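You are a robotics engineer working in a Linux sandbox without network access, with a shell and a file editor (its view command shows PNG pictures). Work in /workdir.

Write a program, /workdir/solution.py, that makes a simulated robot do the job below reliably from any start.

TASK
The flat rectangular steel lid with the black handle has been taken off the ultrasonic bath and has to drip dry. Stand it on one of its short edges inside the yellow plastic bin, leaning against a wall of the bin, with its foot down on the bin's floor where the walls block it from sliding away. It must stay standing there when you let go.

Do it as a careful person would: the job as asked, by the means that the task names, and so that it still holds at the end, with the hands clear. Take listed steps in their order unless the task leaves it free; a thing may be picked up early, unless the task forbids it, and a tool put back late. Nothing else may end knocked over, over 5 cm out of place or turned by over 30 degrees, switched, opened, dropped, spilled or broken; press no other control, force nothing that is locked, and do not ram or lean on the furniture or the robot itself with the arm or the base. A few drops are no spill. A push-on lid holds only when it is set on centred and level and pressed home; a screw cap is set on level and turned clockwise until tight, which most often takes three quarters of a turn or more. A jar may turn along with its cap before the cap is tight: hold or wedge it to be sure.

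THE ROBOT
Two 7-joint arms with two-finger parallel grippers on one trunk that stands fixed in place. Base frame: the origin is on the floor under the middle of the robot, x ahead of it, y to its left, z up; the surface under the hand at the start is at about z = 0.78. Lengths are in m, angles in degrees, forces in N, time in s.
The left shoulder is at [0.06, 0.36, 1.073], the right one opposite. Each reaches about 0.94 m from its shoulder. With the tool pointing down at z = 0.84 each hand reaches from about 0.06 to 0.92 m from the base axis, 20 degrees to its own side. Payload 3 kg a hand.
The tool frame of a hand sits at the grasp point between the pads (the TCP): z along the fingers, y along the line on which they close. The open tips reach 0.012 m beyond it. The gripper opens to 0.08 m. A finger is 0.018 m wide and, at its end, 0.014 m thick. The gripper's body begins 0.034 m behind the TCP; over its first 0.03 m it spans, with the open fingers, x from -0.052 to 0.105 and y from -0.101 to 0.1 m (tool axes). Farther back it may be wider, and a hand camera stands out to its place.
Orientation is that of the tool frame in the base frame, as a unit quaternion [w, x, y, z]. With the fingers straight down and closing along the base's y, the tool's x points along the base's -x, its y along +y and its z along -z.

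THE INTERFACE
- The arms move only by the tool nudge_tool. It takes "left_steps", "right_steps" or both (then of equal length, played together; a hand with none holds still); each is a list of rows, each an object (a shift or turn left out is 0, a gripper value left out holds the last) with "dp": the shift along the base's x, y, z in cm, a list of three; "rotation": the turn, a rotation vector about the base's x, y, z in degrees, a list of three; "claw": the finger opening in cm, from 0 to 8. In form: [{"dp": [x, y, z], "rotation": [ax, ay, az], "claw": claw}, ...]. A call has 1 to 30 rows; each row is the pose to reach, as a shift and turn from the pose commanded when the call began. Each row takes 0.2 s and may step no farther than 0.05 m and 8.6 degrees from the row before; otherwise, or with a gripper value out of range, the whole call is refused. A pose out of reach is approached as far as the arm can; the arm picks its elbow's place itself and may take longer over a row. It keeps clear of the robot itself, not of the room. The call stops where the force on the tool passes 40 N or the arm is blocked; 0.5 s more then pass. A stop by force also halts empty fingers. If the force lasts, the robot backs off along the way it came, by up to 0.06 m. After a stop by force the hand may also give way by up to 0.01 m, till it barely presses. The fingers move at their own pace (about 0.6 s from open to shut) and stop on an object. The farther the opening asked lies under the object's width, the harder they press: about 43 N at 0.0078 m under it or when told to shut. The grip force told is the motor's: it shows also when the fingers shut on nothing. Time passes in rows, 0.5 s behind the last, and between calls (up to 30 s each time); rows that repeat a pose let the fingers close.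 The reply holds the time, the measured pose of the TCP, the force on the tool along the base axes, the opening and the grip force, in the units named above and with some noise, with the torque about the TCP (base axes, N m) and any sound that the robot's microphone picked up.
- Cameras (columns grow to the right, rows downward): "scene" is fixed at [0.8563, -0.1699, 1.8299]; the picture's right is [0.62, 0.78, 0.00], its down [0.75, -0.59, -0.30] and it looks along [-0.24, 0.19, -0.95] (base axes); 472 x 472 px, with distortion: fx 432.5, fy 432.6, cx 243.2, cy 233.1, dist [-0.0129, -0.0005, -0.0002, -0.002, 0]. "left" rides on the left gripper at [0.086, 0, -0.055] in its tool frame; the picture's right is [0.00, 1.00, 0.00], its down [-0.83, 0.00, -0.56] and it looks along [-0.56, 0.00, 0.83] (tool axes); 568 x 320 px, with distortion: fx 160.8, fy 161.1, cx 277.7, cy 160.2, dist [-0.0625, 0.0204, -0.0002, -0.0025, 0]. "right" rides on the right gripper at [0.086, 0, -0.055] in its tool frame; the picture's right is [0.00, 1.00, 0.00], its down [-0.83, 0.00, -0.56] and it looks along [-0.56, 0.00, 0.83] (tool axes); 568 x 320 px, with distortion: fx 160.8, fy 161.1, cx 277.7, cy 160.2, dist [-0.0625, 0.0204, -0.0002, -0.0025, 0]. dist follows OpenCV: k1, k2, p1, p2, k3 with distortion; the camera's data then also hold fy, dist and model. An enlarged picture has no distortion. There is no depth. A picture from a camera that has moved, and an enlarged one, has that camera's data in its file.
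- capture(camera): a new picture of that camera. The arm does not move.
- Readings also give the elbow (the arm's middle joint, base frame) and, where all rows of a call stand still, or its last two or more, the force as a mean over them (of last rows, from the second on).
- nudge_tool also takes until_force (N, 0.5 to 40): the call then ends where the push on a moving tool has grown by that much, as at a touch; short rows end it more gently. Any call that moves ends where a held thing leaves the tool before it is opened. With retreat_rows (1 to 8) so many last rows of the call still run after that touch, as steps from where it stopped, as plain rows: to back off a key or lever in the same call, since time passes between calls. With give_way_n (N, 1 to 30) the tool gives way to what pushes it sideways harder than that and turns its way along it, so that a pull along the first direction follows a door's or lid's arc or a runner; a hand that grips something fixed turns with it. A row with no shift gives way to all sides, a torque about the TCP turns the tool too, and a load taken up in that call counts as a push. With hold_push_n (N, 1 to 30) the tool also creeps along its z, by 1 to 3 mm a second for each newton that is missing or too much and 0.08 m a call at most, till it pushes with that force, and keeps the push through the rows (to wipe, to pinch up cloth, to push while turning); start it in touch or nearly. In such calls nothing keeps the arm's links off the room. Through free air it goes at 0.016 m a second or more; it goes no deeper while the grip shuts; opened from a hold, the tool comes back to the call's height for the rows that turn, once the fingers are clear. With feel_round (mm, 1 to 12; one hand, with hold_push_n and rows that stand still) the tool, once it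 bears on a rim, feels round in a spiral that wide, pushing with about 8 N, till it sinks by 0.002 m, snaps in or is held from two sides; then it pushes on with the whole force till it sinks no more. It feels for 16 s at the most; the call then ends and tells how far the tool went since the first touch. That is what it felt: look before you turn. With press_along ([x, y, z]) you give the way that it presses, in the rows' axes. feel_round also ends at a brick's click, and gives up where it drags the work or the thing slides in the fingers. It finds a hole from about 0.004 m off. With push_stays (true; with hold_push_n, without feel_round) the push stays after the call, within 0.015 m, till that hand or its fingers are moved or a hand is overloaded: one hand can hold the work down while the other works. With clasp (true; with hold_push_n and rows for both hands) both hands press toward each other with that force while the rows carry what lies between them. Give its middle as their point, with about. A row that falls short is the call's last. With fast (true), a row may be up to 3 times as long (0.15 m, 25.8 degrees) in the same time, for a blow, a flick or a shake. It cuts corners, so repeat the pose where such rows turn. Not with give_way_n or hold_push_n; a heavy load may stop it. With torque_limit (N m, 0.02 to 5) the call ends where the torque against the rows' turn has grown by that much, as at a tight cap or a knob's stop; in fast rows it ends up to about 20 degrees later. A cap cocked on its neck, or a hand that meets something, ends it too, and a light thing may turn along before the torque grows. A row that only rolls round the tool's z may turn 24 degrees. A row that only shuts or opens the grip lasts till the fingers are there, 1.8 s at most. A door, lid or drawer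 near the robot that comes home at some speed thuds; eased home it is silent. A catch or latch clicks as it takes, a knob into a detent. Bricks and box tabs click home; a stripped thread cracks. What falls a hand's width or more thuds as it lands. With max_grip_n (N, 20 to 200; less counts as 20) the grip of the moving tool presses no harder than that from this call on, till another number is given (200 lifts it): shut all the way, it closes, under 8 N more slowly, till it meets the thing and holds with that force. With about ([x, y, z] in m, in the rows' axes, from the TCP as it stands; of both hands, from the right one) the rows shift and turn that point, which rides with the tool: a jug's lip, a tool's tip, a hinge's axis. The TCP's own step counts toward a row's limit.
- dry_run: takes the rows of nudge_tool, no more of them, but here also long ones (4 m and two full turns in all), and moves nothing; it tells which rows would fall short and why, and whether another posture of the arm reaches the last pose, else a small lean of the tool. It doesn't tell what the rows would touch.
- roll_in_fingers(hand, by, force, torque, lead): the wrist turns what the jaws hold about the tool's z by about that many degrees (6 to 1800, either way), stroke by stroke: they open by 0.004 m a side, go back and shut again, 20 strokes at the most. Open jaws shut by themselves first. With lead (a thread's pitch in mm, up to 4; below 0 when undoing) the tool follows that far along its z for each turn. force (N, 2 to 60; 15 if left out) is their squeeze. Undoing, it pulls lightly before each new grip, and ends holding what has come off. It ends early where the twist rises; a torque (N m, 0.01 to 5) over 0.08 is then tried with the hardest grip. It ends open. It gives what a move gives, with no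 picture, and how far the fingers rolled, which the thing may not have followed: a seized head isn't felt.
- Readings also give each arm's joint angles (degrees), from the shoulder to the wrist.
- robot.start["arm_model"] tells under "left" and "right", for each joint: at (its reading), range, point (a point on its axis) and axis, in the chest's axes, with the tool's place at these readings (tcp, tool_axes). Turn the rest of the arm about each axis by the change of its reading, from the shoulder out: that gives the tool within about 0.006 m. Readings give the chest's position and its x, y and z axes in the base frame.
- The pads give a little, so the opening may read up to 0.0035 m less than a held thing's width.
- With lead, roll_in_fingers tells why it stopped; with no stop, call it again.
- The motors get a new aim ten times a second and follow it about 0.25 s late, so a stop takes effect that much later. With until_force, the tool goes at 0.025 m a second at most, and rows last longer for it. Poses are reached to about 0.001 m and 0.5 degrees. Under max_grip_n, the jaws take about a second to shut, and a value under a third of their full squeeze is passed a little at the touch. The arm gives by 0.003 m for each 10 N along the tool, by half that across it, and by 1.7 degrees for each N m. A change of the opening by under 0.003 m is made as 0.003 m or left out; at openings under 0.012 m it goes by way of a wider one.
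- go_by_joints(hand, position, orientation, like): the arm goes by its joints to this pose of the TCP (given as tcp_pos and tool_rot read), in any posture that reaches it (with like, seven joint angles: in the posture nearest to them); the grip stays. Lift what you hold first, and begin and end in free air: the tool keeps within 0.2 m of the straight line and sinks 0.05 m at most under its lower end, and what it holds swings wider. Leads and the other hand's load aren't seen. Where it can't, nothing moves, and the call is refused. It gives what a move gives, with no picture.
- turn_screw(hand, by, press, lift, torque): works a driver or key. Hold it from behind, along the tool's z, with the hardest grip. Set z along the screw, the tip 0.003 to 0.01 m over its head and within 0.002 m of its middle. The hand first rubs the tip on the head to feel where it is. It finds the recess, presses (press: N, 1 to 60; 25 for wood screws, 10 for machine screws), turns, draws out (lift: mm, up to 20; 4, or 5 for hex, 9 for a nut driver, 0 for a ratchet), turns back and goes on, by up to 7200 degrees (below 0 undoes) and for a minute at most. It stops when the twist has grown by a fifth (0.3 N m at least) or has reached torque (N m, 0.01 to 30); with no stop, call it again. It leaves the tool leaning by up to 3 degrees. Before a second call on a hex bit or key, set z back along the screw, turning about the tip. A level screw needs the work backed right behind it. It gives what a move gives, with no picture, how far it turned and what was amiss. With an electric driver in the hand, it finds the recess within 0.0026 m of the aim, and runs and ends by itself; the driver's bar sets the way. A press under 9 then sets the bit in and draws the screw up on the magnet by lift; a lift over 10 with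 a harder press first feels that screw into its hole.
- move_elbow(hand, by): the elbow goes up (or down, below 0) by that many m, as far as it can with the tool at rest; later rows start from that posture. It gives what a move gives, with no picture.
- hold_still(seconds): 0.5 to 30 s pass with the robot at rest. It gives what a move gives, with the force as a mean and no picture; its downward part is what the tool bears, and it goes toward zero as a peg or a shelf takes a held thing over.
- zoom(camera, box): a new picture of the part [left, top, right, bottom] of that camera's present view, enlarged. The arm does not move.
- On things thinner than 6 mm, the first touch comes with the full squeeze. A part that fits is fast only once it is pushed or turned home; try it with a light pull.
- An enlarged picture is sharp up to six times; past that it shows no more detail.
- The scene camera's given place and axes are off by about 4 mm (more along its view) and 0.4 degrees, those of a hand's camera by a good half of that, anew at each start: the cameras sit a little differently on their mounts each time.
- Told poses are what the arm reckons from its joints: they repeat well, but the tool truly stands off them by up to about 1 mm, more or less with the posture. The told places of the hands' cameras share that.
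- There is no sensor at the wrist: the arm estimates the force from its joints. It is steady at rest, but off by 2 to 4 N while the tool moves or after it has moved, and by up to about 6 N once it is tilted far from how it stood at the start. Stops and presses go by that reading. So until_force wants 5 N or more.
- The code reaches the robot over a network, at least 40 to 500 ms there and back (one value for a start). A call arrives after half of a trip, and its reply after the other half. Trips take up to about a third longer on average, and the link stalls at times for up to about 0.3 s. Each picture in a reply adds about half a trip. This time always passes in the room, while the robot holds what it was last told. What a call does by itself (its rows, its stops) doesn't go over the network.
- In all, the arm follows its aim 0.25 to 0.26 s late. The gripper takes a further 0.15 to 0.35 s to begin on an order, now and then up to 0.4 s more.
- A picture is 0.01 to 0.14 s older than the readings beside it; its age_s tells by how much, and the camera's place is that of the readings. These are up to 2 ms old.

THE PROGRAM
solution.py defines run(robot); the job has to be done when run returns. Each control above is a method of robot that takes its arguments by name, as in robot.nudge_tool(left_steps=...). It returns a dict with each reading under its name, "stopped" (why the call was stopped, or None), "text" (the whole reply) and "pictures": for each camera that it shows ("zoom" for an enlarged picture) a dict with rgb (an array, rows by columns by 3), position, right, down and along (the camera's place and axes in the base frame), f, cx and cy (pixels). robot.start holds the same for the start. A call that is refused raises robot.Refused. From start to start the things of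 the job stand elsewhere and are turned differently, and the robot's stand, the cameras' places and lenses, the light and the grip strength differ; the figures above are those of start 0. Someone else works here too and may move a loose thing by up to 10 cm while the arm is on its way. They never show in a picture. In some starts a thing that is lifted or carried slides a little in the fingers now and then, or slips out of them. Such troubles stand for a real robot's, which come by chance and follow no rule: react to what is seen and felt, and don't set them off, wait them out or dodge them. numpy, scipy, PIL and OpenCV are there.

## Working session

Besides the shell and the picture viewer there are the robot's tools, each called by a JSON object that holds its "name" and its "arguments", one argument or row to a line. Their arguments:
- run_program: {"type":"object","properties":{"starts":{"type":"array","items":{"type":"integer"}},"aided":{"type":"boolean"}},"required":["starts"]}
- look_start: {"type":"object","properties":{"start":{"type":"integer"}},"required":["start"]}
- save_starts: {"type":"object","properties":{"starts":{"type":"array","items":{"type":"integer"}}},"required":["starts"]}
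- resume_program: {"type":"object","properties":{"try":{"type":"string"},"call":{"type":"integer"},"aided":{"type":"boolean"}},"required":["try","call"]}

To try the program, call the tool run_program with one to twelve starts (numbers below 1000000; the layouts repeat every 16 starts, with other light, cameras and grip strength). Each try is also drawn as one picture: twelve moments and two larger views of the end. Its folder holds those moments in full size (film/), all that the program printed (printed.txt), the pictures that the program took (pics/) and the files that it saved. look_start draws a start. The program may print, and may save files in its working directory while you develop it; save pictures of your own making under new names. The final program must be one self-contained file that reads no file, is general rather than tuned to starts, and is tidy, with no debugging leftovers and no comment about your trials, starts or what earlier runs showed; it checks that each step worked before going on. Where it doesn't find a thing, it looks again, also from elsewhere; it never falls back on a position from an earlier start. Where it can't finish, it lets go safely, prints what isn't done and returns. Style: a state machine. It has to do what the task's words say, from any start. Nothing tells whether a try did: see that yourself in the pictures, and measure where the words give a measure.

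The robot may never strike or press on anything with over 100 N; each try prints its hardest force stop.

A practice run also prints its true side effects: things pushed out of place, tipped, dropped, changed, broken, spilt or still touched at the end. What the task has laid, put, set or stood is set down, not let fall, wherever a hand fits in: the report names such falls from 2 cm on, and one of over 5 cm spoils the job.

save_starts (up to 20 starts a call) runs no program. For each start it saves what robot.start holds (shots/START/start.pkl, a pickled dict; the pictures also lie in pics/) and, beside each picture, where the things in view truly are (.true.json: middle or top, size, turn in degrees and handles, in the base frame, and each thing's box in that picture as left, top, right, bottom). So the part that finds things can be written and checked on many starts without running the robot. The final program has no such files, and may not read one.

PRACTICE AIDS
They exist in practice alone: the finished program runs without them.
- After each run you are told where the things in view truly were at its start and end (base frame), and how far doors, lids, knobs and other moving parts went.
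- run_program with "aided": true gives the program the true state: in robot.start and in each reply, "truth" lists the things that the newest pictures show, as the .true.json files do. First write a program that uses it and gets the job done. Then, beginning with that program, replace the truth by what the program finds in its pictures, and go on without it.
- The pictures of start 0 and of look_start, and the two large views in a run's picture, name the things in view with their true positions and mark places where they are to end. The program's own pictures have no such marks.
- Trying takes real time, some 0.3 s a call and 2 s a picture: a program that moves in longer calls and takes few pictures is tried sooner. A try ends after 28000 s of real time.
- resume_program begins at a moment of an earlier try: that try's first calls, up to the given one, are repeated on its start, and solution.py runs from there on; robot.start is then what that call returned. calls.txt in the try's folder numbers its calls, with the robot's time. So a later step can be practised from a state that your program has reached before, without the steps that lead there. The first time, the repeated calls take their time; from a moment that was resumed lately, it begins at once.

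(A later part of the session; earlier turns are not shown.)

```bash
cd /workdir; cat src/f_robot.py src/g_job.py
```

```text
# ---------------------------------------------------------------- the robot's hands and eyes

class Trouble(Exception):
    """A step did not go as it should."""


# The longest shift and turn of one row.
Pace = namedtuple("Pace", "metres degrees")
FREE, LOADED, CAREFUL, GENTLE = Pace(0.035, 6), Pace(0.025, 5), Pace(0.015, 3), Pace(0.005, 1.5)

CAMERAS = ("scene", *HANDS)
CLEAR_Z = 1.08                 # a hand rises this high before it goes home
TOUCH = 10                     # N


class Hands:
    """Moves the arms and keeps their latest readings."""

    def __init__(self, robot):
        self.robot, self.readings = robot, robot.start
        self.arms = {hand: Arm(robot.start, hand) for hand in HANDS}

    def tool(self, hand):
        w, x, y, z = self.readings[f"{hand}_tool_rot"]
        pose = shift(*self.readings[f"{hand}_tcp_pos"])
        pose[:3, :3] = Rotation.from_quat([x, y, z, w]).as_matrix()
        return pose

    def joints(self):
        return {hand: np.radians(self.readings[f"{hand}_joint angles"]) for hand in HANDS}

    def holds(self, hand):
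        return 0.003 < self.readings[f"{hand}_width"] < 0.012

    def is_at(self, hand, goal, metres=0.006, degrees=3):
        distance, angle = apart(self.tool(hand), goal)
        return distance < metres and angle < degrees

    def balls(self):
        """Balls (x, y, z, radius) that cover both arms."""
        found = []
        for hand, joints in self.joints().items():
            fingers = finger_balls(self.readings[f"{hand}_width"])
            found.append(np.column_stack([self.arms[hand].balls(joints[None])[0], BALL_RADII]))
            found.append(np.column_stack([apply(self.tool(hand), fingers[:, :3]), fingers[:, 3]]))
        return np.concatenate(found)

    def wait(self, seconds):
        self.readings = self.robot.hold_still(seconds=seconds)

    def fingers(self, hand, opening):
        self.readings = self.robot.nudge_tool(**{f"{hand}_steps": [{"claw": 100 * opening}] * 2})

    def drive(self, hand, goal, pace, **options):
        """A straight move that starts and ends softly."""
        tool = self.tool(hand)
        distance, angle = apart(tool, goal)
        count = min(int(max(distance / pace.metres, angle / pace.degrees)) + 2, 30)
        speeds = np.minimum(np.minimum(np.arange(count), np.arange(count)[::-1]) + 1, 3)
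        way, swing = 100 * (goal - tool)[:3, 3], np.degrees(turn_between(tool, goal))
        rows = [{"dp": (part * way).tolist(), "rotation": (part * swing).tolist()}
                for part in np.cumsum(speeds) / speeds.sum()]
        self.readings = self.robot.nudge_tool(**{f"{hand}_steps": rows}, **options)

    def move(self, hand, goal, pace, **options):
        """A straight move that has to arrive."""
        self.drive(hand, goal, pace, **options)
        if self.readings["stopped"] or not self.is_at(hand, goal):
            raise Trouble(f"the {hand} hand did not arrive: {self.readings['stopped'] or 'out of reach'}")

    def go_home(self, hand, goal):
        """Take an empty hand to a pose high over the bench, by its joints if it is wound up."""
        if not self.is_at(hand, goal):
            self.drive(hand, goal, FREE)
        if not self.is_at(hand, goal, 0.02, 10):
            x, y, z, w = Rotation.from_matrix(goal[:3, :3]).as_quat()
            self.readings = self.robot.go_by_joints(hand=hand, position=goal[:3, 3].tolist(), orientation=[w, x, y, z],
                                                    like=list(self.robot.start[f"{hand}_joint angles"]))

    def withdraw(self, hand):
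        """Draw an empty hand back along its fingers, up, and out of the way."""
        if not self.is_at(hand, PARKED[hand], 0.02, 10):
            self.drive(hand, self.tool(hand) @ STAND_OFF, CAREFUL)
            if self.tool(hand)[2, 3] < CLEAR_Z - 0.02:
                self.drive(hand, shift(z=CLEAR_Z - self.tool(hand)[2, 3]) @ self.tool(hand), FREE)
            self.go_home(hand, PARKED[hand])


class Eyes:
    """Takes pictures, and learns from the hands' cameras how far the scene camera is off."""

    def __init__(self, robot, hands):
        self.robot, self.hands = robot, hands
        self.mounts = {"scene": Mount(np.zeros(3), 0.004, 0.007), **dict.fromkeys(HANDS, Mount(np.zeros(3), 0.0018, 0.005))}
        self.first_views = {camera: self.view(camera, robot.start["pictures"][camera]) for camera in CAMERAS}
        self.first_tools = {hand: hands.tool(hand) for hand in HANDS}

    def view(self, camera, picture):
        return View(camera, picture, self.hands.balls(), self.mounts[camera])

    def whole(self, camera):
        return self.view(camera, self.robot.capture(camera=camera)["pictures"][camera])

    def close_ups(self, points):
        """From each camera that has these points before it, the part of its picture round them."""
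        views = []
        for camera, first in self.first_views.items():
            back = self.first_tools[camera] @ inverse(self.hands.tool(camera)) if camera in HANDS else np.eye(4)
            box = first.box(apply(back, points))
            if box and np.max(np.subtract(box[2:], box[:2]) / first.size) > 0.75:
                views.append(self.whole(camera))
            elif box:
                views.append(self.view(camera, self.robot.zoom(camera=camera, box=box)["pictures"]["zoom"]))
        return views

    def calibrate(self, fit):
        correction = self.mounts["scene"].correction - fit.offsets.get("scene", 0.0)
        self.mounts["scene"] = Mount(correction, 0.0025, 0.002)


# ---------------------------------------------------------------- the job

LOOKOUTS = (PARKED,
            {"left": shift(0.58, 0.24, 1.14) @ TOOL_DOWN, "right": shift(0.58, -0.12, 1.14) @ TOOL_DOWN},
            {"left": shift(0.42, 0.50, 1.20) @ TOOL_DOWN, "right": shift(0.42, -0.45, 1.20) @ TOOL_DOWN})
HANDLE_OPENING, PLATE_OPENING = 0.032, 0.055
LIKELY, SURE = 0.45, 0.62      # scores of a fit
MOST_RETRIES = 2               # with the lid in a hand, before it is laid back
MOST_SETBACKS = 8              # in all

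CORNERS = np.array(list(product((-1, 1), repeat=3)))


def round_lid(lid):
    return apply(lid, CORNERS * (LID_HALF + 0.02))


def round_bin(bin_pose):
    return apply(bin_pose, CORNERS * np.append(BIN_RIM_HALF + 0.015, BIN_HEIGHT / 2) + BIN_HEIGHT / 2 * Z)


def stands_in_bin(lid, bin_pose):
    """Does the lid lean, with a short edge on the bin's floor and close to a wall?"""
    foot = apply(inverse(bin_pose) @ lid, LID_POINTS[:3] if slope(lid) > 0 else LID_POINTS[-3:])
    return (abs(slope(lid)) > REST_SLOPE - 6 and np.all(np.abs(foot[:, 2] - BIN_FLOOR) < 0.014)
            and np.all(np.abs(np.abs(foot[:, 0]) - BIN_INSIDE) < 0.02) and np.all(np.abs(foot[:, 1]) < BIN_RIM_HALF[1] + 0.005))


class Job:
    """The state machine.  Each state does one step, checks it, and returns the next state or None."""

    def __init__(self, robot):
        self.hands = Hands(robot)
        self.eyes = Eyes(robot, self.hands)
        self.bin = self.lid = self.bench = self.plan = self.side = None
        self.lay_down = None                   # where the lid last lay flat on the bench
        self.holder = self.hold = None         # the hand that has the lid, and its tool in the lid's frame
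        self.set_down = False
        self.setbacks = self.retries = 0

    # States

    def survey(self):
        """Find the bin and the lid, from elsewhere if need be."""
        for lookout in LOOKOUTS:
            for hand in HANDS:
                self.hands.go_home(hand, lookout[hand])
            if self.find_both():
                break
        else:
            raise Trouble("the bin and the lid are not both in sight")
        for hand in HANDS:
            self.hands.go_home(hand, PARKED[hand])
        return self.finish if self.set_down and stands_in_bin(self.lid, self.bin) else self.choose

    def choose(self):
        """Choose the hands' parts, their grips and the wall to lean on."""
        if self.setbacks > MOST_SETBACKS:
            return self.give_up
        self.plan = self.planner().whole_job(self.lid)
        if self.plan is None:
            raise Trouble("the arms cannot get the lid from where it lies into the bin")
        self.lid, self.retries = self.plan.lid, 0
        return self.grasp

    def grasp(self):
        """Take the lid by its handle, looking on the way whether it is still there."""
        hand, grip = self.plan.giver, self.plan.grip
        self.hands.fingers(hand, HANDLE_OPENING)
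        self.hands.move(hand, self.lid @ grip @ STAND_OFF, FREE)
        self.eyes.calibrate(self.measure_lying_lid())
        self.hands.move(hand, self.lid @ grip @ STAND_OFF, CAREFUL)
        self.hands.move(hand, self.lid @ grip, CAREFUL, until_force=TOUCH)
        self.measure_lying_lid()
        if not self.hands.is_at(hand, self.lid @ grip, 0.009, 8):
            raise Trouble("the handle is not between the fingers")
        self.set_down = False
        self.take(hand, grip)
        return self.lift

    def lift(self):
        self.bear(lifted(self.lid, self.bin), CAREFUL)
        self.bear(self.plan.meeting, LOADED)
        return self.hand_over

    def hand_over(self):
        self.pass_to(OTHER[self.plan.giver], self.plan.pinch, PLATE_OPENING)
        return self.carry

    def carry(self):
        """Find the bin once more and bring the lid over it."""
        views = [self.eyes.whole(camera) for camera in CAMERAS]
        if not self.find_bin(views, self.held_lid()):
            raise Trouble("the bin is not in sight")
        self.side = self.planner().best_side(self.holder, self.hold)
        if self.side is None:
            return self.put_back
        self.bear(leaning_way(self.bin, self.side)[0], LOADED)
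        return self.lower

    def lower(self):
        """Set the foot on the bin's floor at the far wall, measuring the lid and the bin before each move."""
        for stage, pace in ((0, CAREFUL), (1, CAREFUL), (2, GENTLE)):
            self.measure_over_bin()
            self.bear(leaning_way(self.bin, self.side)[stage], pace, until_force=TOUCH)
        self.measure_over_bin()
        if not stands_in_bin(self.held_lid(), self.bin):
            raise Trouble("the lid's foot is not on the bin's floor")
        return self.release

    def release(self):
        self.lid, self.set_down = self.held_lid(), True
        self.let_go(PLATE_OPENING)
        return self.check

    def check(self):
        """See that the lid stands by itself."""
        self.hands.wait(2)
        views = self.eyes.close_ups(np.concatenate([round_lid(self.lid), round_bin(self.bin)]))
        lid, bin_fit = fit_lid(views, self.lid, ANYWHERE, self.bin), fit_bin(views, self.bin, self.lid)
        stands = min(score(lid), score(bin_fit)) > SURE and stands_in_bin(lid.pose, bin_fit.pose)
        return self.finish if stands else self.survey

    def finish(self):
        print("Done: the lid stands in the bin.")

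    def recover(self):
        """Clear the empty hands away, then go on from where the lid now is."""
        self.hands.wait(1)
        if self.holder and not self.hands.holds(self.holder):
            self.holder = None
        for hand in HANDS:
            if hand != self.holder:
                if self.hands.readings[f"{hand}_width"] < HANDLE_OPENING / 2:
                    self.hands.fingers(hand, HANDLE_OPENING)
                self.hands.withdraw(hand)
        if self.holder is None:
            return self.give_up if self.setbacks > MOST_SETBACKS else self.survey
        self.bear(raised(self.held_lid()), CAREFUL)
        self.bear(self.plan.meeting, LOADED)
        self.retries += 1
        if self.retries > MOST_RETRIES or self.setbacks > MOST_SETBACKS:
            return self.put_back
        return self.hand_over if self.holder == self.plan.giver else self.carry

    def put_back(self):
        """Lay the lid flat on the bench again, to start afresh."""
        if self.holder != self.plan.giver:
            self.pass_to(self.plan.giver, self.plan.grip, HANDLE_OPENING)
        spots = np.array([self.lay_down, self.lay_down @ END_FOR_END])
        ways = self.planner().travel(self.holder, self.hands.joints()[self.holder], [spots @ self.hold])
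        spot = spots[ways.cost.argmin()]
        self.bear(raised(spot), LOADED)
        self.put_down()
        self.setbacks += 1
        return self.survey

    def give_up(self):
        if self.holder:
            self.put_down()
        print("Not done: the lid does not stand in the bin.")

    def after(self, state, trouble):
        """The state that follows on a trouble."""
        print(f"Setback in {state.__name__}: {trouble}")
        self.setbacks += 1
        if state == self.give_up:
            return print("Not done: the lid does not stand in the bin.")
        return self.give_up if self.setbacks > MOST_SETBACKS + 2 else self.recover

    # Looking

    def planner(self):
        return Planner(self.hands.arms, self.hands.joints(), self.bin, self.bench)

    def held_lid(self):
        return self.hands.tool(self.holder) @ inverse(self.hold)

    def find_bin(self, views, lid=None, least=SURE):
        for guess in bin_guesses(views, self.bin):
            fit = max((fit_bin(views, pose, lid) for pose in (guess, guess @ END_FOR_END)), key=score)
            if score(fit) > least:
                self.bin = fit.pose
                return True
        return False

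    def find_lid(self, views):
        for guess in lid_guesses(views, self.bin):
            rough = fit_lying_lid(views, guess, self.bin)
            if score(rough) > LIKELY:
                fit = fit_lying_lid(self.eyes.close_ups(round_lid(rough.pose)), rough.pose, self.bin)
                if score(fit) > SURE:
                    self.lid = fit.pose
                    return True
        return False

    def find_both(self):
        views = [self.eyes.whole(camera) for camera in CAMERAS]
        if not (self.find_bin(views, least=LIKELY) and self.find_lid(views) and self.find_bin(views, self.lid)):
            return False
        self.bench = Bench(views[0], self.bin, self.lid)
        if self.lay_down is None or self.lid[2, 3] < BENCH_Z + 0.006:
            self.lay_down = laid_flat(self.lid)
        return True

    def measure_lying_lid(self):
        fit = fit_lying_lid(self.eyes.close_ups(round_lid(self.lid)), self.lid, self.bin)
        if score(fit) < SURE:
            raise Trouble("the lid is no longer where it lay")
        self.lid = fit.pose
        return fit

    def measure_hold(self, views):
        tool = self.hands.tool(self.holder)
        fit = fit_held_lid(views, tool, self.hold, self.bin)
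        if score(fit) < SURE:
            raise Trouble("the lid is not seen in the fingers")
        self.hold = inverse(fit.pose) @ tool

    def measure_over_bin(self):
        views = self.eyes.close_ups(np.concatenate([round_lid(self.held_lid()), round_bin(self.bin)]))
        self.measure_hold(views)
        fit = fit_bin(views, self.bin, self.held_lid())
        if score(fit) < SURE:
            raise Trouble("the bin is no longer where it stood")
        self.bin = fit.pose

    # Handling

    def take(self, hand, hold):
        self.hands.fingers(hand, 0.0)
        if not self.hands.holds(hand):
            raise Trouble(f"the {hand} hand did not get hold of the lid")
        self.holder, self.hold = hand, hold

    def bear(self, lid, pace, **options):
        """Move the held lid to a pose."""
        self.hands.move(self.holder, lid @ self.hold, pace, **options)
        if not self.hands.holds(self.holder):
            raise Trouble("the lid has slipped out")

    def pass_to(self, hand, hold, opening):
        """The free hand takes the lid; only then the other lets go and leaves."""
        giver = self.holder
        self.hands.fingers(hand, opening)
        self.measure_hold(self.eyes.close_ups(round_lid(self.held_lid())))
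        self.hands.move(hand, self.held_lid() @ hold @ STAND_OFF, FREE)
        self.measure_hold(self.eyes.close_ups(round_lid(self.held_lid())))
        self.hands.move(hand, self.held_lid() @ hold @ STAND_OFF, CAREFUL)
        self.hands.move(hand, self.held_lid() @ hold, CAREFUL, until_force=TOUCH)
        self.take(hand, hold)
        self.hands.fingers(giver, HANDLE_OPENING)
        self.hands.withdraw(giver)
        if not self.hands.holds(hand):
            raise Trouble("the lid has slipped out")

    def put_down(self):
        """Lower the held lid till it touches, and leave it there."""
        height = apply(self.held_lid(), LID_POINTS)[:, 2].min() - BENCH_Z
        self.hands.drive(self.holder, shift(z=-height - 0.002) @ self.hands.tool(self.holder), CAREFUL, until_force=TOUCH)
        self.let_go(HANDLE_OPENING)

    def let_go(self, opening):
        hand, self.holder = self.holder, None
        self.hands.fingers(hand, opening)
        self.hands.withdraw(hand)


def run(robot):
    job = Job(robot)
    state = job.survey
    while state:
        try:
            state = state()
        except (Trouble, robot.Refused) as trouble:
            state = job.after(state, trouble)
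```

```bash
cd /workdir; cat src/d_view.py src/e_fit.py
```

```text
# ---------------------------------------------------------------- pictures

# correction: what to add to a camera's told place; metres, radians: how far it may still be off
Mount = namedtuple("Mount", "correction metres radians")


class View:
    """A picture with its camera, and the balls (x, y, z, radius) of the arms that may hide things in it."""

    def __init__(self, camera, picture, balls, mount):
        self.camera, self.mount = camera, mount
        self.position = np.array(picture["position"], float) + mount.correction
        self.axes = np.array([picture["right"], picture["down"], picture["along"]], float)
        self.focal = np.array([picture["f"], picture.get("fy", picture["f"])], float)
        self.centre = np.array([picture["cx"], picture["cy"]], float) - 0.5
        self.dist = np.array(picture.get("dist", np.zeros(5)), float)
        self.size = np.array(picture["rgb"].shape[1::-1])
        self.balls = balls[np.linalg.norm(balls[:, :3] - self.position, axis=1) > balls[:, 3] + 0.012]
        rgb = cv2.GaussianBlur(np.asarray(picture["rgb"], np.float32), (0, 0), 0.9)
        self.light = np.log(rgb.mean(axis=2) + 12)
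        self.yellow = (np.minimum(rgb[..., 0], 1.15 * rgb[..., 1]) - rgb[..., 2]) / (rgb.max(axis=2) + 20)

    def doubt(self, point):
        """How far off a thing at this point may seem, given how the camera sits on its mount."""
        return np.hypot(self.mount.metres, self.mount.radians * np.linalg.norm(point - self.position))

    def project(self, points):
        local = (points - self.position) @ self.axes.T
        x, y = np.moveaxis(np.clip(local[..., :2] / np.maximum(local[..., 2:], 1e-3), -4, 4), -1, 0)
        k1, k2, p1, p2, k3 = self.dist
        r2 = x * x + y * y
        gain = 1 + r2 * (k1 + r2 * (k2 + r2 * k3))
        return self.centre + self.focal * np.stack([x * gain + 2 * p1 * x * y + p2 * (r2 + 2 * x * x),
                                                    y * gain + p1 * (r2 + 2 * y * y) + 2 * p2 * x * y], axis=-1)

    def rays(self, pixels):
        flat = (np.reshape(pixels, (-1, 1, 2)) - self.centre) / self.focal
        flat = cv2.undistortPoints(flat, np.eye(3), self.dist).reshape(-1, 2)
        return unit(np.column_stack([flat, np.ones(len(flat))]) @ self.axes)

    def at_height(self, rays, height):
        return self.position + rays * ((height - self.position[2]) / np.minimum(rays[..., 2], -1e-3))[..., None]

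    def sample(self, image, pixels):
        return ndimage.map_coordinates(image, [pixels[..., 1], pixels[..., 0]], order=1, mode="nearest")

    def frames(self, points):
        pixels = self.project(points)
        return ((points - self.position) @ self.axes[2] > 0.02) & np.all((pixels > 3) & (pixels < self.size - 4), axis=-1)

    def sees(self, points):
        """Which points lie in the picture and not behind an arm."""
        rays = points - self.position
        length = np.linalg.norm(rays, axis=-1, keepdims=True)
        centres = self.balls[:, :3] - self.position
        along = (rays / length) @ centres.T
        hidden = (along > 0) & (along < length) & (dot(centres, centres) - along ** 2 < self.balls[:, 3] ** 2)
        return self.frames(points) & ~hidden.any(axis=-1)

    def crossing(self, points, frame, axis, level):
        """Where the lines of sight to the points pass a plane of the frame, and whether they do."""
        back = inverse(frame)
        ends, eye = apply(back, points), apply(back, self.position[None])[0]
        part = (level - eye[axis]) / (ends[..., axis] - eye[axis] + 1e-12)
        return eye + part[..., None] * (ends - eye), (part > 0) & (part < 1)

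    def behind_lid(self, points, lid, margin=0.006):
        hidden = np.zeros(points.shape[:-1], bool)
        for face in (1, -1):
            spot, passes = self.crossing(points, lid, 2, face * (LID_HALF[2] + margin / 4))
            hidden |= passes & np.all(np.abs(spot[..., :2]) < LID_HALF[:2] + margin, axis=-1)
        return hidden

    def behind_bin(self, points, bin_pose):
        hidden = np.zeros(points.shape[:-1], bool)
        for axis, sign in product((0, 1), (1, -1)):
            spot, passes = self.crossing(points, bin_pose, axis, sign * BIN_RIM_HALF[axis])
            top = BIN_LIP if (axis, sign) == (1, -1) else BIN_HEIGHT
            hidden |= passes & (np.abs(spot[..., 1 - axis]) < BIN_RIM_HALF[1 - axis]) & (spot[..., 2] < top + 0.003)
        return hidden

    def box(self, points):
        """The part of the picture round these points, or None if there is too little of it."""
        pixels = self.project(points)
        low = np.clip(pixels.min(axis=0), 0, self.size).astype(int)
        high = np.clip(pixels.max(axis=0), 0, self.size).astype(int)
        return [*map(int, low), *map(int, high)] if (high - low).min() > 24 else None


class Bench:
    """The bench from above: where its front edge runs, and how far it is to the nearest other thing."""

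    CELL = 0.004
    LOW, HIGH = np.array([0.40, -0.70]), np.array([1.20, 0.70])

    def __init__(self, view, bin_pose, lid):
        x, y = np.meshgrid(*map(np.arange, self.LOW, self.HIGH, [self.CELL] * 2), indexing="ij")
        points = np.stack([x, y, np.full(x.shape, BENCH_Z)], axis=-1)
        seen = view.sees(points) & ~view.behind_lid(points, lid)
        seen &= ~view.behind_bin(points, bin_pose)
        seen &= box_distance(apply(inverse(bin_pose), points)[..., :2], BIN_RIM_HALF) > 0
        seen = ndimage.binary_erosion(seen, iterations=4)
        light = view.sample(view.light, view.project(points))
        step = np.abs(ndimage.gaussian_filter(light, (0.8, 3), order=(1, 0)))
        line = (np.minimum(step, 0.02) * seen).sum(axis=1) / (seen.sum(axis=1) + 30)
        front = x[:, 0] < min(bin_pose[0, 3], lid[0, 3]) - 0.02
        self.edge = x[np.argmax(ndimage.uniform_filter1d(line, 3) * front), 0]
        things = (ndimage.gaussian_gradient_magnitude(light, 1) > 0.09) & seen & (x > self.edge + 0.02)
        things = ndimage.binary_opening(ndimage.binary_closing(things, iterations=3))
        tall = things & (x > self.edge + LOW_DEPTH)
        self.maps = np.stack([ndimage.distance_transform_edt(~marked) * self.CELL if marked.any() else np.ones(x.shape)
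                              for marked in (things, tall)], axis=-1)

    def distances(self, points):
        """Level distances to the nearest thing, and to the nearest one that may be tall."""
        cells = np.clip(np.rint((points[..., :2] - self.LOW) / self.CELL).astype(int), 0,
                        np.array(self.maps.shape[:2]) - 1)
        return np.moveaxis(self.maps[cells[..., 0], cells[..., 1]], -1, 0)

    def gap(self, points):
        anything, tall = self.distances(points)
        return np.minimum(np.hypot(anything, np.maximum(points[..., 2] - LOW_THINGS_Z, 0)), tall)

# ---------------------------------------------------------------- finding the bin and the lid

# Points along edges of a thing as one camera sees them; out points across the edge, off the thing.
# part names what they belong to, and contrast how they show: "yellow", "dark" or "any".
Edges = namedtuple("Edges", "part contrast points along out")
# match: for each part, the share of its points in sight that lie on an edge of the picture
# offsets: for each camera, how far from the fitted pose the thing seems to it
Fit = namedtuple("Fit", "pose match offsets")

# How far a fit may move a frame: along its x, y, z in m and about them in radians.
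ON_BENCH = np.array([0.03, 0.03, 1e-5, 1e-5, 1e-5, 0.3])
IN_FINGERS = np.array([0.012, 0.0015, 0.012, 0.025, 0.15, 0.025])
ANYWHERE = np.array([0.02, 0.02, 0.02, 0.2, 0.2, 0.2])

TOL = 0.0018
# The change from pixel to pixel at which an edge counts half.
FAINT = {"yellow": 0.025, "dark": 0.04, "any": 0.01}


def along_line(first, last, count):
    parts = (np.arange(count)[:, None] + 1) / (count + 1)
    return first + parts * (last - first), np.tile(unit(last - first), (count, 1))


def bin_edge_table():
    """The bin's edges: points, directions, and the normals of the two faces that meet there."""
    rows = []
    for axis, sign in product((0, 1), (1, -1)):
        normal, sideways = sign * np.eye(3)[axis], np.eye(3)[1 - axis]
        rim, base = np.append(BIN_RIM_HALF, 0), np.append(BIN_BASE_HALF, 0)
        top = BIN_LIP if (axis, sign) == (1, -1) else BIN_HEIGHT
        wall = unit(normal - Z * (rim - base)[axis] / BIN_HEIGHT)
        count = 14 if axis == 0 else 9
        for half, height, face in ((base + (rim - base) * top / BIN_HEIGHT, top, Z), (base, 0, -Z)):
            points, along = along_line(half * (normal - sideways) + height * Z,
                                       half * (normal + sideways) + height * Z, count)
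            rows += [(p, a, wall, face) for p, a in zip(points, along)]
        if axis == 0:
            for end in (Y, -Y):
                points, along = along_line(base * (normal + end), rim * (normal + end) + BIN_HEIGHT * Z, 6)
                rows += [(p, a, wall, end) for p, a in zip(points, along)]
    return [np.array(column) for column in zip(*rows)]


def handle_curve():
    """Points and directions along the middle of the handle."""
    bar = along_line(np.array([-BAR_HALF + 0.004, 0, BAR_HEIGHT]), np.array([BAR_HALF - 0.004, 0, BAR_HEIGHT]), 11)
    points, along = list(bar[0]), list(bar[1])
    for end in (1, -1):
        for angle in np.radians([30, 60, 90]):
            spoke = np.array([end * np.sin(angle), 0, np.cos(angle)])
            points.append(np.array([end * (BAR_HALF - BAR_BEND), 0, BAR_HEIGHT - BAR_BEND]) + BAR_BEND * spoke)
            along.append(np.cross(spoke, Y))
        points.append(np.array([end * BAR_HALF, 0, 0.009]))
        along.append(Z)
    return np.array(points), np.array(along)


def plate_edge_table():
    """The plate's edges: points, directions, and the normals of the two faces that meet there."""
    half, rows = LID_HALF - LID_BEVEL, []
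    for axis, count in enumerate((13, 9, 1)):
        direction, first, second = np.roll(np.eye(3), -axis, axis=0)
        for one, other in product((first, -first), (second, -second)):
            points, along = along_line(half * (one + other - direction), half * (one + other + direction), count)
            rows += [(p, a, one, other) for p, a in zip(points, along)]
    return [np.array(column) for column in zip(*rows)]


BIN_EDGES, PLATE_EDGES = bin_edge_table(), plate_edge_table()
HANDLE_POINTS, HANDLE_ALONG = handle_curve()


def rotate(pose, vectors):
    return vectors @ np.swapaxes(pose[..., :3, :3], -1, -2)


def bin_outline(view, poses):
    """For one pose or many: edge points, directions, ways out, and which lie on the outline."""
    points = apply(poses, BIN_EDGES[0])
    along, first, second = (rotate(poses, vectors) for vectors in BIN_EDGES[1:])
    sight = view.position - points
    out = unit(np.cross(along, sight))
    out *= np.sign(dot(out, first + second))[..., None]
    return points, along, out, dot(first, sight) * dot(second, sight) < 0


def bin_edges(view, pose, lid):
    points, along, out, keep = bin_outline(view, pose)
    keep &= view.sees(points)
    if lid is not None:
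        keep &= ~view.behind_lid(points, lid)
    sides = np.abs(BIN_EDGES[1][:, 1]) > 0.5
    return [Edges(part, "yellow", points[keep], along[keep], out[keep])
            for part, keep in (("sides", keep & sides), ("ends", keep & ~sides))]


def plate_edges(eye):
    """The plate's edges that show from this point, in the lid's frame."""
    points, along, first, second = PLATE_EDGES
    sight = unit(eye - points)
    out = np.cross(along, sight)
    shows = (np.maximum(dot(first, sight), dot(second, sight)) > 0.1) & (np.linalg.norm(out, axis=1) > 0.25)
    sides = np.abs(along[:, 0]) > 0.5
    return [Edges(part, "any", points[keep], along[keep], unit(out[keep]))
            for part, keep in (("sides", shows & sides), ("ends", shows & ~sides))]


def handle_edges(eye):
    """The outline of the handle from this point, in the lid's frame: its flanks and its two ends."""
    sight = unit(eye - HANDLE_POINTS)
    out = np.cross(HANDLE_ALONG, sight)
    keep = np.linalg.norm(out, axis=1) > 0.5
    out = np.concatenate([unit(out[keep]), -unit(out[keep])])
    flanks = np.tile(HANDLE_POINTS[keep], (2, 1)) + BAR_RADIUS * out
    tips, ways = [], []
    for end in (X, -X):
        way = unit(end - sight[5] * (end @ sight[5]))
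        last = np.argmax(-sight @ way / (sight @ sight[5]))
        for aside in (-0.5, 0.0, 0.5):
            ways.append(unit(way - sight[last] * (way @ sight[last]) + aside * np.cross(way, sight[last])))
            tips.append(HANDLE_POINTS[last] + BAR_RADIUS * ways[-1])
    tips, ways = np.array(tips), np.array(ways)
    return [Edges("handle", "dark", flanks, np.tile(HANDLE_ALONG[keep], (2, 1)), out),
            Edges("ends", "dark", tips, 0.3 * unit(np.cross(ways, eye - tips)), ways)]


def lid_edges(view, pose, bin_pose):
    eye = apply(inverse(pose), view.position[None])[0]
    edges = []
    for part, contrast, points, along, out in plate_edges(eye) + handle_edges(eye):
        points = apply(pose, points)
        keep = view.sees(points)
        if contrast == "dark":
            keep &= ~view.behind_lid(points, pose, 0.0)
        if bin_pose is not None:
            keep &= ~view.behind_bin(points, bin_pose)
        edges.append(Edges(part, contrast, points[keep], rotate(pose, along)[keep], rotate(pose, out)[keep]))
    return edges


def edge_marks(view, edges, reach):
    """Search the picture across each edge point.

    Gives the offsets in m and the strengths of the likeliest edges, and the size of a pixel there.
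    """
    pixels = view.project(edges.points)
    across = (view.project(edges.points + 1e-4 * edges.out) - pixels) / 1e-4
    lengthwise = (view.project(edges.points + 1e-4 * edges.along) - pixels) / 1e-4
    offsets = np.linspace(-reach, reach, 2 * int(reach / 0.0005) + 1)
    spread = np.linspace(-1, 1, 7) * (0.002 if edges.contrast == "dark" else 0.005)
    spots = (pixels[:, None, None] + offsets[:, None, None] * across[:, None, None]
             + spread[:, None] * lengthwise[:, None, None])
    profile = view.sample(view.yellow if edges.contrast == "yellow" else view.light, spots).mean(axis=2)
    pixel = 1 / np.linalg.norm(across, axis=1)
    width = max(np.median(pixel) / 0.0005, 1.0)
    rise = ndimage.gaussian_filter1d(profile, 0.6 * width, axis=1, order=1, mode="nearest") * width
    rise = {"yellow": -rise, "dark": rise, "any": np.abs(rise)}[edges.contrast] / FAINT[edges.contrast]
    peaks = np.where((rise == ndimage.maximum_filter1d(rise, 5, axis=1)) & (rise > 0), rise, 0)
    peaks[:, [0, -1]] = 0
    best = np.argsort(-peaks, axis=1)[:, :4]
    peaks = np.take_along_axis(peaks, best, axis=1)
    return offsets[best], peaks ** 2 / (1 + peaks ** 2) * np.sqrt(peaks / (peaks[:, :1] + 1e-9)), pixel


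def moved(pose, change):
    step = shift(*change[:3])
    step[:3, :3] = Rotation.from_rotvec(change[3:6]).as_matrix()
    return pose @ step


def fit_edges(views, edges_of, pose, freedom, reaches=(0.016, 0.008, 0.005)):
    """Move a frame till a thing's edges lie on edges of the pictures; each camera may be a little off."""
    freedom = np.concatenate([freedom, np.repeat([view.doubt(pose[:3, 3]) for view in views], 3)])
    total, match = np.zeros(len(freedom)), {}
    for reach in reaches:
        found = []
        for index, view in enumerate(views):
            seeming = shift(*total[6:].reshape(-1, 3)[index]) @ pose
            for edges in edges_of(view, seeming):
                if len(edges.points):
                    out = edges.out @ pose[:3, :3]
                    slopes = np.hstack([out, np.cross(apply(inverse(seeming), edges.points), out),
                                        np.kron(np.eye(len(views))[index], edges.out)])
                    found.append((np.full(len(out), edges.part), slopes, *edge_marks(view, edges, reach)))
        if not found:
            return Fit(pose, {}, {})
        parts, slopes, offsets, strengths, pixel = map(np.concatenate, zip(*found))
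        change = np.zeros(len(freedom))
        for blur in np.geomspace(reach / 2, max(reach / 6, 0.001), 8):
            weights = strengths * np.exp(-0.5 * ((offsets - (slopes @ change)[:, None]) / blur) ** 2)
            weights /= (weights.sum(axis=1, keepdims=True) + 0.15) * (0.002 ** 2 + pixel[:, None] ** 2)
            change = np.linalg.solve(slopes.T @ (weights.sum(axis=1)[:, None] * slopes) + np.diag(freedom ** -2.0),
                                     slopes.T @ dot(weights, offsets) - total / freedom ** 2)
        pose, total = moved(pose, change), total + change
        near = np.abs(offsets - (slopes @ change)[:, None]) < TOL + 0.7 * pixel[:, None]
        hits = (strengths * near).max(axis=1)
        match = {part: (hits[parts == part].sum() + 1) / ((parts == part).sum() + 2) * len(hits) / (len(hits) + 4)
                 for part in set(parts)}
    return Fit(pose, match, dict(zip((view.camera for view in views), total[6:].reshape(-1, 3))))


def score(fit):
    """From 0 to 1; a thing scores well only if all its parts in sight do."""
    return np.prod(list(fit.match.values())) ** (1 / len(fit.match)) if fit.match else 0.0


def fit_bin(views, pose, lid=None):
    return fit_edges(views, lambda view, pose: bin_edges(view, pose, lid), pose, ON_BENCH)


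def fit_lid(views, pose, freedom, bin_pose=None):
    return fit_edges(views, lambda view, pose: lid_edges(view, pose, bin_pose), pose, freedom)


def fit_lying_lid(views, pose, bin_pose):
    """The lid where it lies: flat on the bench, unless another pose fits clearly better."""
    free = fit_lid(views, pose, ANYWHERE, bin_pose)
    flat = fit_lid(views, laid_flat(free.pose), ON_BENCH, bin_pose)
    return flat if score(flat) > score(free) - 0.06 else free


def fit_held_lid(views, tool, hold, bin_pose):
    """The lid in the fingers, where it may have slid or swung about the line on which they close."""
    lid = inverse(hold)
    fits = []
    for x, z, degrees in [(0, 0, 0), (0, 0, 6), (0, 0, -6), (0, 0, 13), (0, 0, -13),
                          (0.012, 0, 0), (-0.012, 0, 0), (0, 0.012, 0)]:
        guess = tool @ shift(x, 0, z) @ turn(Y, degrees)
        fits.append(fit_edges(views, lambda view, pose: lid_edges(view, pose @ lid, bin_pose), guess, IN_FINGERS))
    best = max(fits, key=score)
    best = fits[0] if score(fits[0]) > score(best) - 0.03 else best
    return best._replace(pose=best.pose @ lid)


def within_reach(points):
    return (np.abs(points[..., 0] - 0.80) < 0.32) & (np.abs(points[..., 1]) < 0.62)


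def search_bin(view):
    """The best fit of the bin to the large yellow patches of a picture, or None."""
    labels, count = ndimage.label(ndimage.binary_opening(view.yellow > 0.28, iterations=2))
    sizes = ndimage.sum_labels(np.ones(labels.shape), labels, np.arange(1, count + 1))
    fits = []
    for label in np.argsort(-sizes)[:3] + 1:
        middle = view.at_height(view.rays(np.argwhere(labels == label).mean(axis=0)[::-1]), BENCH_Z + 0.07)[0]
        area = sizes[label - 1] * np.sum((middle - view.position) ** 2) / view.focal.prod()
        if area < 0.006 or not within_reach(middle):
            continue
        steps = np.arange(-0.048, 0.049, 0.012)
        places = np.array([shift(middle[0] + x, middle[1] + y, BENCH_Z) for x, y in product(steps, steps)])
        poses = (places[:, None] @ np.array([turn(Z, yaw) for yaw in range(0, 360, 6)])).reshape(-1, 4, 4)
        points, _, out, outline = bin_outline(view, poses)
        inner, outer = (view.sample(view.yellow, view.project(points + way * 0.008 * out)) > 0.28 for way in (-1, 1))
        cover = (outline & inner & ~outer).sum(axis=1) / outline.sum(axis=1)
        for pose in poses[np.argsort(-cover)[:4]]:
            fits += [fit_bin([view], pose), fit_bin([view], pose @ END_FOR_END)]
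    return max(fits, key=score, default=None)


def dark_bars(view):
    """Rays to the two ends of each dark streak that could be the handle."""
    depth = (view.position[2] - BENCH_Z) / max(-view.axes[2, 2], 0.5)
    size = int(0.014 * view.focal[0] / depth) * 2 + 5
    hollow = cv2.morphologyEx(view.light, cv2.MORPH_BLACKHAT, cv2.getStructuringElement(cv2.MORPH_ELLIPSE, (size, size)))
    bars = []
    for level in (0.3, 0.55):
        labels, _ = ndimage.label(hollow > level, np.ones((3, 3)))
        for label, part in enumerate(ndimage.find_objects(labels), 1):
            pixels = (np.argwhere(labels[part] == label) + [part[0].start, part[1].start])[:, ::-1].astype(float)
            if len(pixels) < 20:
                continue
            middle = pixels.mean(axis=0)
            axis = np.linalg.eigh(np.cov(pixels.T))[1][:, 1]
            extent = (pixels - middle) @ axis
            rays = view.rays(middle + np.outer([extent.min(), extent.max()], axis))
            ends = view.at_height(rays, BENCH_Z + 0.05)
            if 0.04 < np.linalg.norm(ends[1] - ends[0]) < 0.14 and within_reach(ends).all() and view.sees(ends).any():
                bars.append(rays)
    return bars


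def lids_under_bar(view, rays, heights, pitches, rolls):
    """Poses of the lid that would show its handle's bar along these rays."""
    heights, pitches, rolls = (part.ravel()[:, None] for part in np.meshgrid(heights, np.radians(pitches), np.radians(rolls)))
    middle = view.at_height(unit(rays.sum(axis=0))[None], heights[:, 0])
    normal = unit(np.cross(*rays))
    level = unit(np.cross(normal, Z))
    x = np.cos(pitches) * level + np.sin(pitches) * np.cross(level, normal)
    y = unit(np.cross(Z, x))
    y = np.cos(rolls) * y + np.sin(rolls) * np.cross(x, y)
    poses = np.tile(np.eye(4), (len(x), 1, 1))
    poses[:, :3] = np.stack([x, y, np.cross(x, y), middle - (BAR_HEIGHT - 0.002) * np.cross(x, y)], axis=-1)
    return poses


def lid_likeness(views, poses):
    """A quick score for many poses: a dark handle on a lighter ground, and edges round the plate."""
    likeness, count = np.zeros(len(poses)), np.full(len(poses), 0.3)
    handle = apply(poses, HANDLE_POINTS)
    rim = apply(poses, LID_RIM)
    for view in views:
        out = unit(np.cross(rotate(poses, HANDLE_ALONG), view.position - handle))
        light = [view.sample(view.light, view.project(handle + way * out)) for way in (0, 0.011, -0.011)]
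        dark = np.clip(np.minimum(light[1], light[2]) - light[0], 0, 0.6).mean(axis=1) / 0.6
        steep = ndimage.maximum_filter(ndimage.gaussian_gradient_magnitude(view.light, 1), 3)
        edged = np.minimum(view.sample(steep, view.project(rim)) / 0.03, 1).mean(axis=1)
        seen = view.sees(handle[:, 5]) & (dot(poses[:, :3, 2], view.position - poses[:, :3, 3]) > 0)
        likeness += seen * (dark + 0.7 * edged)
        count += seen
    return likeness / count


LID_RIM = np.array([(x, y, 0) for x, y in product(np.linspace(-1, 1, 9), np.linspace(-1, 1, 7))
                    if max(abs(x), abs(y)) == 1]) * LID_HALF


def search_flat_lid(view, bin_pose):
    """The best fit of the lid lying on the bench, or None."""
    height = BENCH_Z + LID_HALF[2] + BAR_HEIGHT - 0.002
    poses = [lids_under_bar(view, rays, [height], [0], [0])[0] for rays in dark_bars(view)]
    best = np.argsort(-lid_likeness([view], np.array(poses)))[:6] if poses else []
    return max((fit_lid([view], poses[i], ON_BENCH, bin_pose) for i in best), key=score, default=None)


def search_tilted_lid(views, bin_pose):
    """The best fit of the lid lying anyhow with its handle in sight, or None."""
    guesses = []
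    for view in views:
        for rays in dark_bars(view):
            poses = lids_under_bar(view, rays, np.arange(0.80, 0.97, 0.01), np.arange(-60, 61, 10), np.arange(-60, 61, 12))
            lowest = apply(poses, LID_POINTS)[..., 2].min(axis=1)
            poses = poses[(lowest > BENCH_Z - 0.012) & (lowest < BENCH_Z + BIN_HEIGHT + 0.012)]
            scores = lid_likeness(views, poses)
            guesses += [(scores[i], poses[i]) for i in np.argsort(-scores)[:6]]
    guesses.sort(key=lambda guess: -guess[0])
    return max((fit_lid(views, pose, ANYWHERE, bin_pose) for _, pose in guesses[:18]), key=score, default=None)



def bin_guesses(views, last):
    """Poses at which the bin may stand, the cheapest to find first."""
    if last is not None:
        yield last
    yield from (fit.pose for fit in map(search_bin, views) if fit)


def lid_guesses(views, bin_pose):
    """Poses at which the lid may lie, the cheapest to find first."""
    yield from (fit.pose for fit in (search_flat_lid(view, bin_pose) for view in views) if fit)
    yield from (fit.pose for fit in [search_tilted_lid(views, bin_pose)] if fit)
```

```bash
cd /workdir; cat dev/harness.py dev/t_plan.py dev/common.py dev/t_vis.py dev/cases.py dev/draw.py; ls runs | tail -20; ls shots/0 shots/0/pics
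```

```text
# ======== dev harness
import pickle, sys, time, traceback
class Proxy:
    def __init__(s,robot):
        s._r=robot; s.start=robot.start; s.Refused=robot.Refused; s.log=[('start',{},robot.start)]; s.T={}; s.cases=[]; s.upd(robot.start); s.clock=0
    def upd(s,r):
        t=r.get('truth')
        if t:
            for o in (t['things'] if isinstance(t,dict) else t): s.T[o['name']]=o
    def __getattr__(s,name):
        def f(**kw):
            r=getattr(s._r,name)(**kw); s.log.append((name,kw,r)); s.upd(r)
            if 'clock' in r:
                s.clock=r['clock']
                extra=[l for l in r['text'].split('\n') if l.strip() and not l.startswith(('left','right','clock','chest','stop','hardest'))]
                hs=[h for h in HANDS if h+'_steps' in kw or kw.get('hand')==h]
                print(f'  #{len(s.log)-1} {name} t={s.clock}',*[f"{h} n={len(kw.get(h+'_steps',[]))} p={r[h+'_tcp_pos']} F={r[h+'_force']} w={r[h+'_width']} g={r[h+'_grasp_force']} q={np.round(r[h+'_joint angles']).astype(int).tolist()}" for h in hs],r['stopped'] or '',*extra)
            return r
        return f
def _instrument(P):
    G=globals(); np.set_printoptions(precision=1,suppress=True,linewidth=200)
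    def wrap(name,thing):
        f=G[name]
        def g(views,*a,**k):
            if G.get('_depth'): return f(views,*a,**k)
            G['_depth']=1
            try: r=f(views,*a,**k)
            finally: G['_depth']=0
            T=P.T.get(thing); e=''
            if len(views)>1: P.cases.append(dict(name=name,n=len(P.log)-1,views=[(v.camera,v.index,v.balls,tuple(v.mount)) for v in views],args=a,pose=r.pose,T=dict(P.T)))
            if T:
                c=apply(r.pose,np.array([[0,0,.0125 if thing=='bath lid' else .0625]]))[0]
                e=f"ERR {1000*(c-T['centre'])} {(heading(r.pose)-T['yaw']+90)%180-90:.1f}"
            d=''
            if name=='fit_held_lid':
                c=inverse(a[0])@r.pose@a[1]; d=f'slid {1000*c[:3,3]} {np.degrees(turn_between(np.eye(4),c))}'
            if len(views)>1: print(f"    #{len(P.log)-1} {name} {''.join(v.camera[0] for v in views)} {score(r):.2f}",'/'.join(f'{r.match[k]:.2f}' for k in sorted(r.match)),np.round(r.pose[:3,3],3).tolist(),f'hd {heading(r.pose):.0f} sl {slope(r.pose):.1f}',d,e)
            return r
        G[name]=g
    for n in ('fit_lying_lid','fit_held_lid','fit_lid'): wrap(n,'bath lid')
    wrap('fit_bin','parts bin')
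    f0=Eyes.view
    def view(self,camera,picture):
        v=f0(self,camera,picture); v.index=len(P.log)-1; return v
    Eyes.view=view
    def st(name):
        f=getattr(Job,name)
        def g(self):
            print('STATE',name); t=time.process_time(); r=f(self)
            if name=='choose' and self.plan:
                p=self.plan; print(f"  PLAN {p.giver} cost {p.cost:.2f} gripz {np.round(p.grip[:3,2],2).tolist()} meet {np.round(p.meeting[:3,3],2).tolist()} yaw {heading(p.meeting):.0f} pinch {np.round(p.pinch[:2,3],3).tolist()} dir {np.round(p.pinch[:2,2],2).tolist()} lean {heading(leaning_way(self.bin,p.side)[2]):.0f} edge {self.bench.edge:.3f} cpu {time.process_time()-t:.1f}")
            return r
        g.__name__=name; setattr(Job,name,g)
    for n in 'survey choose grasp lift hand_over carry lower release check recover put_back give_up'.split(): st(n)
_run=run
def run(robot):
    real=sys.stdout; sys.stdout=out=open('out.txt','w',buffering=1)
    P=Proxy(robot); _instrument(P)
    try: _run(P)
    except Exception: traceback.print_exc(file=out)
    finally:
        sys.stdout=real; out.close(); pickle.dump(P.log,open('log.pkl','wb')); pickle.dump(P.cases,open('cases.pkl','wb'))
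        print(*[l.strip()[:90] for l in open('out.txt') if l.startswith(('Setback','Done','Not done','Traceback'))],sep=' | ')
import sys,time; sys.path.insert(0,'/workdir/dev')
from t_vis import *
def describe(p):
    if p is None: return None
    g=p.grip; pin=p.pinch
    return f"{p.giver} cost {p.cost:.2f} gripz {np.round(g[:3,2],2).tolist()} meet {np.round(p.meeting[:3,3],2).tolist()} yaw {heading(p.meeting):.0f} pinch at {np.round(pin[:2,3],3).tolist()} dir {np.round(pin[:2,2],2).tolist()}"
def setup(i):
    s=start(i); T=truth(i); arms={h:Arm(s,h) for h in HANDS}
    J={h:arms[h].follow(np.radians(s[h+'_joint angles']),PARKED[h][None]).joints[0] for h in HANDS}
    L=T['bath lid']; B=T['parts bin']
    lid=shift(*L['centre'][:2],0.783)@turn(Z,L['yaw']); b=shift(*B['centre'][:2],0.78)@turn(Z,B['yaw'])
    be=Bench(mk('scene',s['pictures']['scene'],balls_of(arms,{h:s[h+'_joint angles'] for h in HANDS})),b,lid)
    return Planner(arms,J,b,be),lid,b,be
if __name__=='__main__':
  for i in map(int,sys.argv[1:]):
    pl,lid,b,be=setup(i)
    t=time.time(); p=pl.whole_job(lid)
    print(i,f'{time.time()-t:.1f}s edge {be.edge:.2f} bin',np.round(b[:2,3],2).tolist(),'lid',np.round(lid[:2,3],2).tolist(),describe(p), p and round(heading(leaning_way(b,p.side)[-1])),flush=True)
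import pickle, json, numpy as np, glob, os
def source():
    return ''.join(open(f).read() for f in sorted(glob.glob('/workdir/src/*.py')))
def start(i): return pickle.load(open(f'/workdir/shots/{i}/start.pkl','rb'))
def truth(i):
    T={}
    for c in ['scene','left','right']:
        for o in json.load(open(f'/workdir/shots/{i}/pics/000_{c}.true.json'))['things']: T[o['name']]=o
    return T
import sys,time; sys.path.insert(0,'/workdir/dev')
from common import *
exec(source())
from PIL import Image
np.set_printoptions(precision=1,suppress=True,linewidth=200)
def balls_of(arms,J,W=None):
    out=[]
    for h in HANDS:
        j=np.radians(J[h])[None]; f=finger_balls(W[h] if W else 0.03)
        out+=[np.column_stack([arms[h].balls(j)[0],BALL_RADII]),np.column_stack([apply(arms[h].forward(j)[0][0],f[:,:3]),f[:,3]])]
    return np.concatenate(out)
def mk(cam,pic,B): return View(cam,pic,B,Mount(0,0.004,0.007) if cam=='scene' else Mount(0,0.0018,0.005))
def err(P,T,mod=180): return np.round([*(1000*(P[:2,3]-T['centre'][:2])),(heading(P)-T['yaw']+mod/2)%mod-mod/2],1)
def ms(f): return '/'.join(f'{f.match.get(k,-1):.2f}' for k in ('handle','sides','ends'))
if __name__=='__main__':
  for i in map(int,sys.argv[1:]):
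    s=start(i); T=truth(i); arms={h:Arm(s,h) for h in HANDS}
    B=balls_of(arms,{h:s[h+'_joint angles'] for h in HANDS},{h:.08 for h in HANDS})
    out=[i]; V=[mk(c,s['pictures'][c],B) for c in ('scene','right','left')]; t=time.time()
    for v in V:
        b=search_bin(v); l=search_flat_lid(v,b and b.pose)
        if b: b=max((fit_bin(V,b.pose@e) for e in (np.eye(4),END_FOR_END)),key=score)
        if l: l=fit_lid(V,l.pose,ON_BENCH,b and b.pose)
        out+=['|',v.camera[0]]+(['B',err(b.pose,T['parts bin'],360),f'{score(b):.2f}'] if b else ['noB'])+(['L',err(l.pose,T['bath lid']),ms(l)] if l else ['noL'])
    print(*out,f'{time.time()-t:.1f}s',flush=True)
import sys; sys.path.insert(0,'/workdir/dev')
from draw import *
def cases(pattern,names=None):
    for d in sorted(glob.glob('/workdir/runs/'+pattern)):
        if not os.path.exists(d+'/cases.pkl'): continue
        L=pickle.load(open(d+'/log.pkl','rb'))
        for c in pickle.load(open(d+'/cases.pkl','rb')):
            if names and c['name'] not in names: continue
            c['run']=d.split('/')[-1]; c['pics']=[next(iter(L[i][2]['pictures'].values())) if i else L[0][2]['pictures'][cam] for cam,i,_,_ in c['views']]
            c['zoom']=any(L[i][0]=='zoom' for _,i,_,_ in c['views'])
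            c['V']=lambda c=c:[View(cam,p,b,Mount(*m)) for (cam,i,b,m),p in zip(c['views'],c['pics'])]
            yield c
def show(c,pose=None):
    t=[]
    for v,p in zip(c['V'](),c['pics']):
        P=c['pose'] if pose is None else pose
        E=bin_edges(v,P,c['args'][1] if len(c['args'])>1 else None) if c['name']=='fit_bin' else lid_edges(v,P,c['args'][-1])
        t.append(overlay(p,v,[(E,(255,0,0))],k=1.2,label=f"{c['run']} #{c['n']}"))
    return t
if __name__=='__main__':
    t=[]
    for a in sys.argv[1:]:
        r,n,name=a.split(':')
        c=[c for c in cases('*'+r) if c['n']==int(n) and name in c['name']][-1]; s=show(c); t+=s+[s[0]*0]*(3-len(s))
    sheet(t,3)
import sys,time; sys.path.insert(0,'/workdir/dev')
from t_vis import *
def overlay(pic,v,items,k=2,label=''):
    im=cv2.resize(np.ascontiguousarray(pic['rgb']),None,fx=k,fy=k,interpolation=cv2.INTER_CUBIC)
    for edges,col in items:
        for e in edges:
            for p in v.project(e.points): cv2.circle(im,tuple(int(round(((c+.5)*k-.5)*16)) for c in p),20,col,-1,cv2.LINE_AA,4)
    cv2.putText(im,label,(4,16),0,.5,(255,255,0),1)
    return im
def sheet(tiles,n,name='z'):
    h=max(t.shape[0] for t in tiles); w=max(t.shape[1] for t in tiles)
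    tiles=[np.pad(t,((0,h-t.shape[0]),(0,w-t.shape[1]),(0,0))) for t in tiles]
    while len(tiles)%n: tiles.append(tiles[0]*0)
    Image.fromarray(np.vstack([np.hstack(tiles[k:k+n]) for k in range(0,len(tiles),n)])).save(f'/workdir/pics/{name}.png')
if __name__=='__main__':
  tiles=[]
  for a in sys.argv[1:]:
    n,tag,cam=a.split(':'); d=glob.glob(f'runs/01*_start{n}')[0]
    s=start(int(n)%16); arms={h:Arm(s,h) for h in HANDS}
    for e in pickle.load(open(glob.glob(d+'/**/log.pkl',recursive=True)[0],'rb')):
        if (e['tag'],e['cam'])!=(tag,cam): continue
        T=e['T']; L=T['bath lid']; Bn=T['parts bin']
        b=shift(*Bn['centre'][:2],0.78)@turn(Z,Bn['yaw'])
        v=View(e['pic'],balls_of(arms,e['joints'])); flat=e['belief'] is None
        lid=shift(*L['centre'][:2],0.783)@turn(Z,L['yaw']) if flat else e['belief']
        l=fit_lid([v],lid,ON_BENCH if flat else ANYWHERE,b)
        tiles.append(overlay(e['pic'],v,[(lid_edges(v,lid,b)+bin_edges(v,b,lid),(0,255,0)),(lid_edges(v,l.pose,b),(255,0,0))],label=a,k=1.5))
  sheet(tiles,2)
006_start11
007_start11
008_start11
009_start11
010_start16
010_start17
010_start18
010_start19
010_start20
010_start21
010_start22
010_start23
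011_start24
011_start25
011_start26
011_start27
011_start28
011_start29
011_start30
011_start31
shots/0:
pics
start.pkl

shots/0/pics:
000_left.json
000_left.png
000_left.true.json
000_right.json
000_right.png
000_right.true.json
000_scene.json
000_scene.png
000_scene.true.json
```

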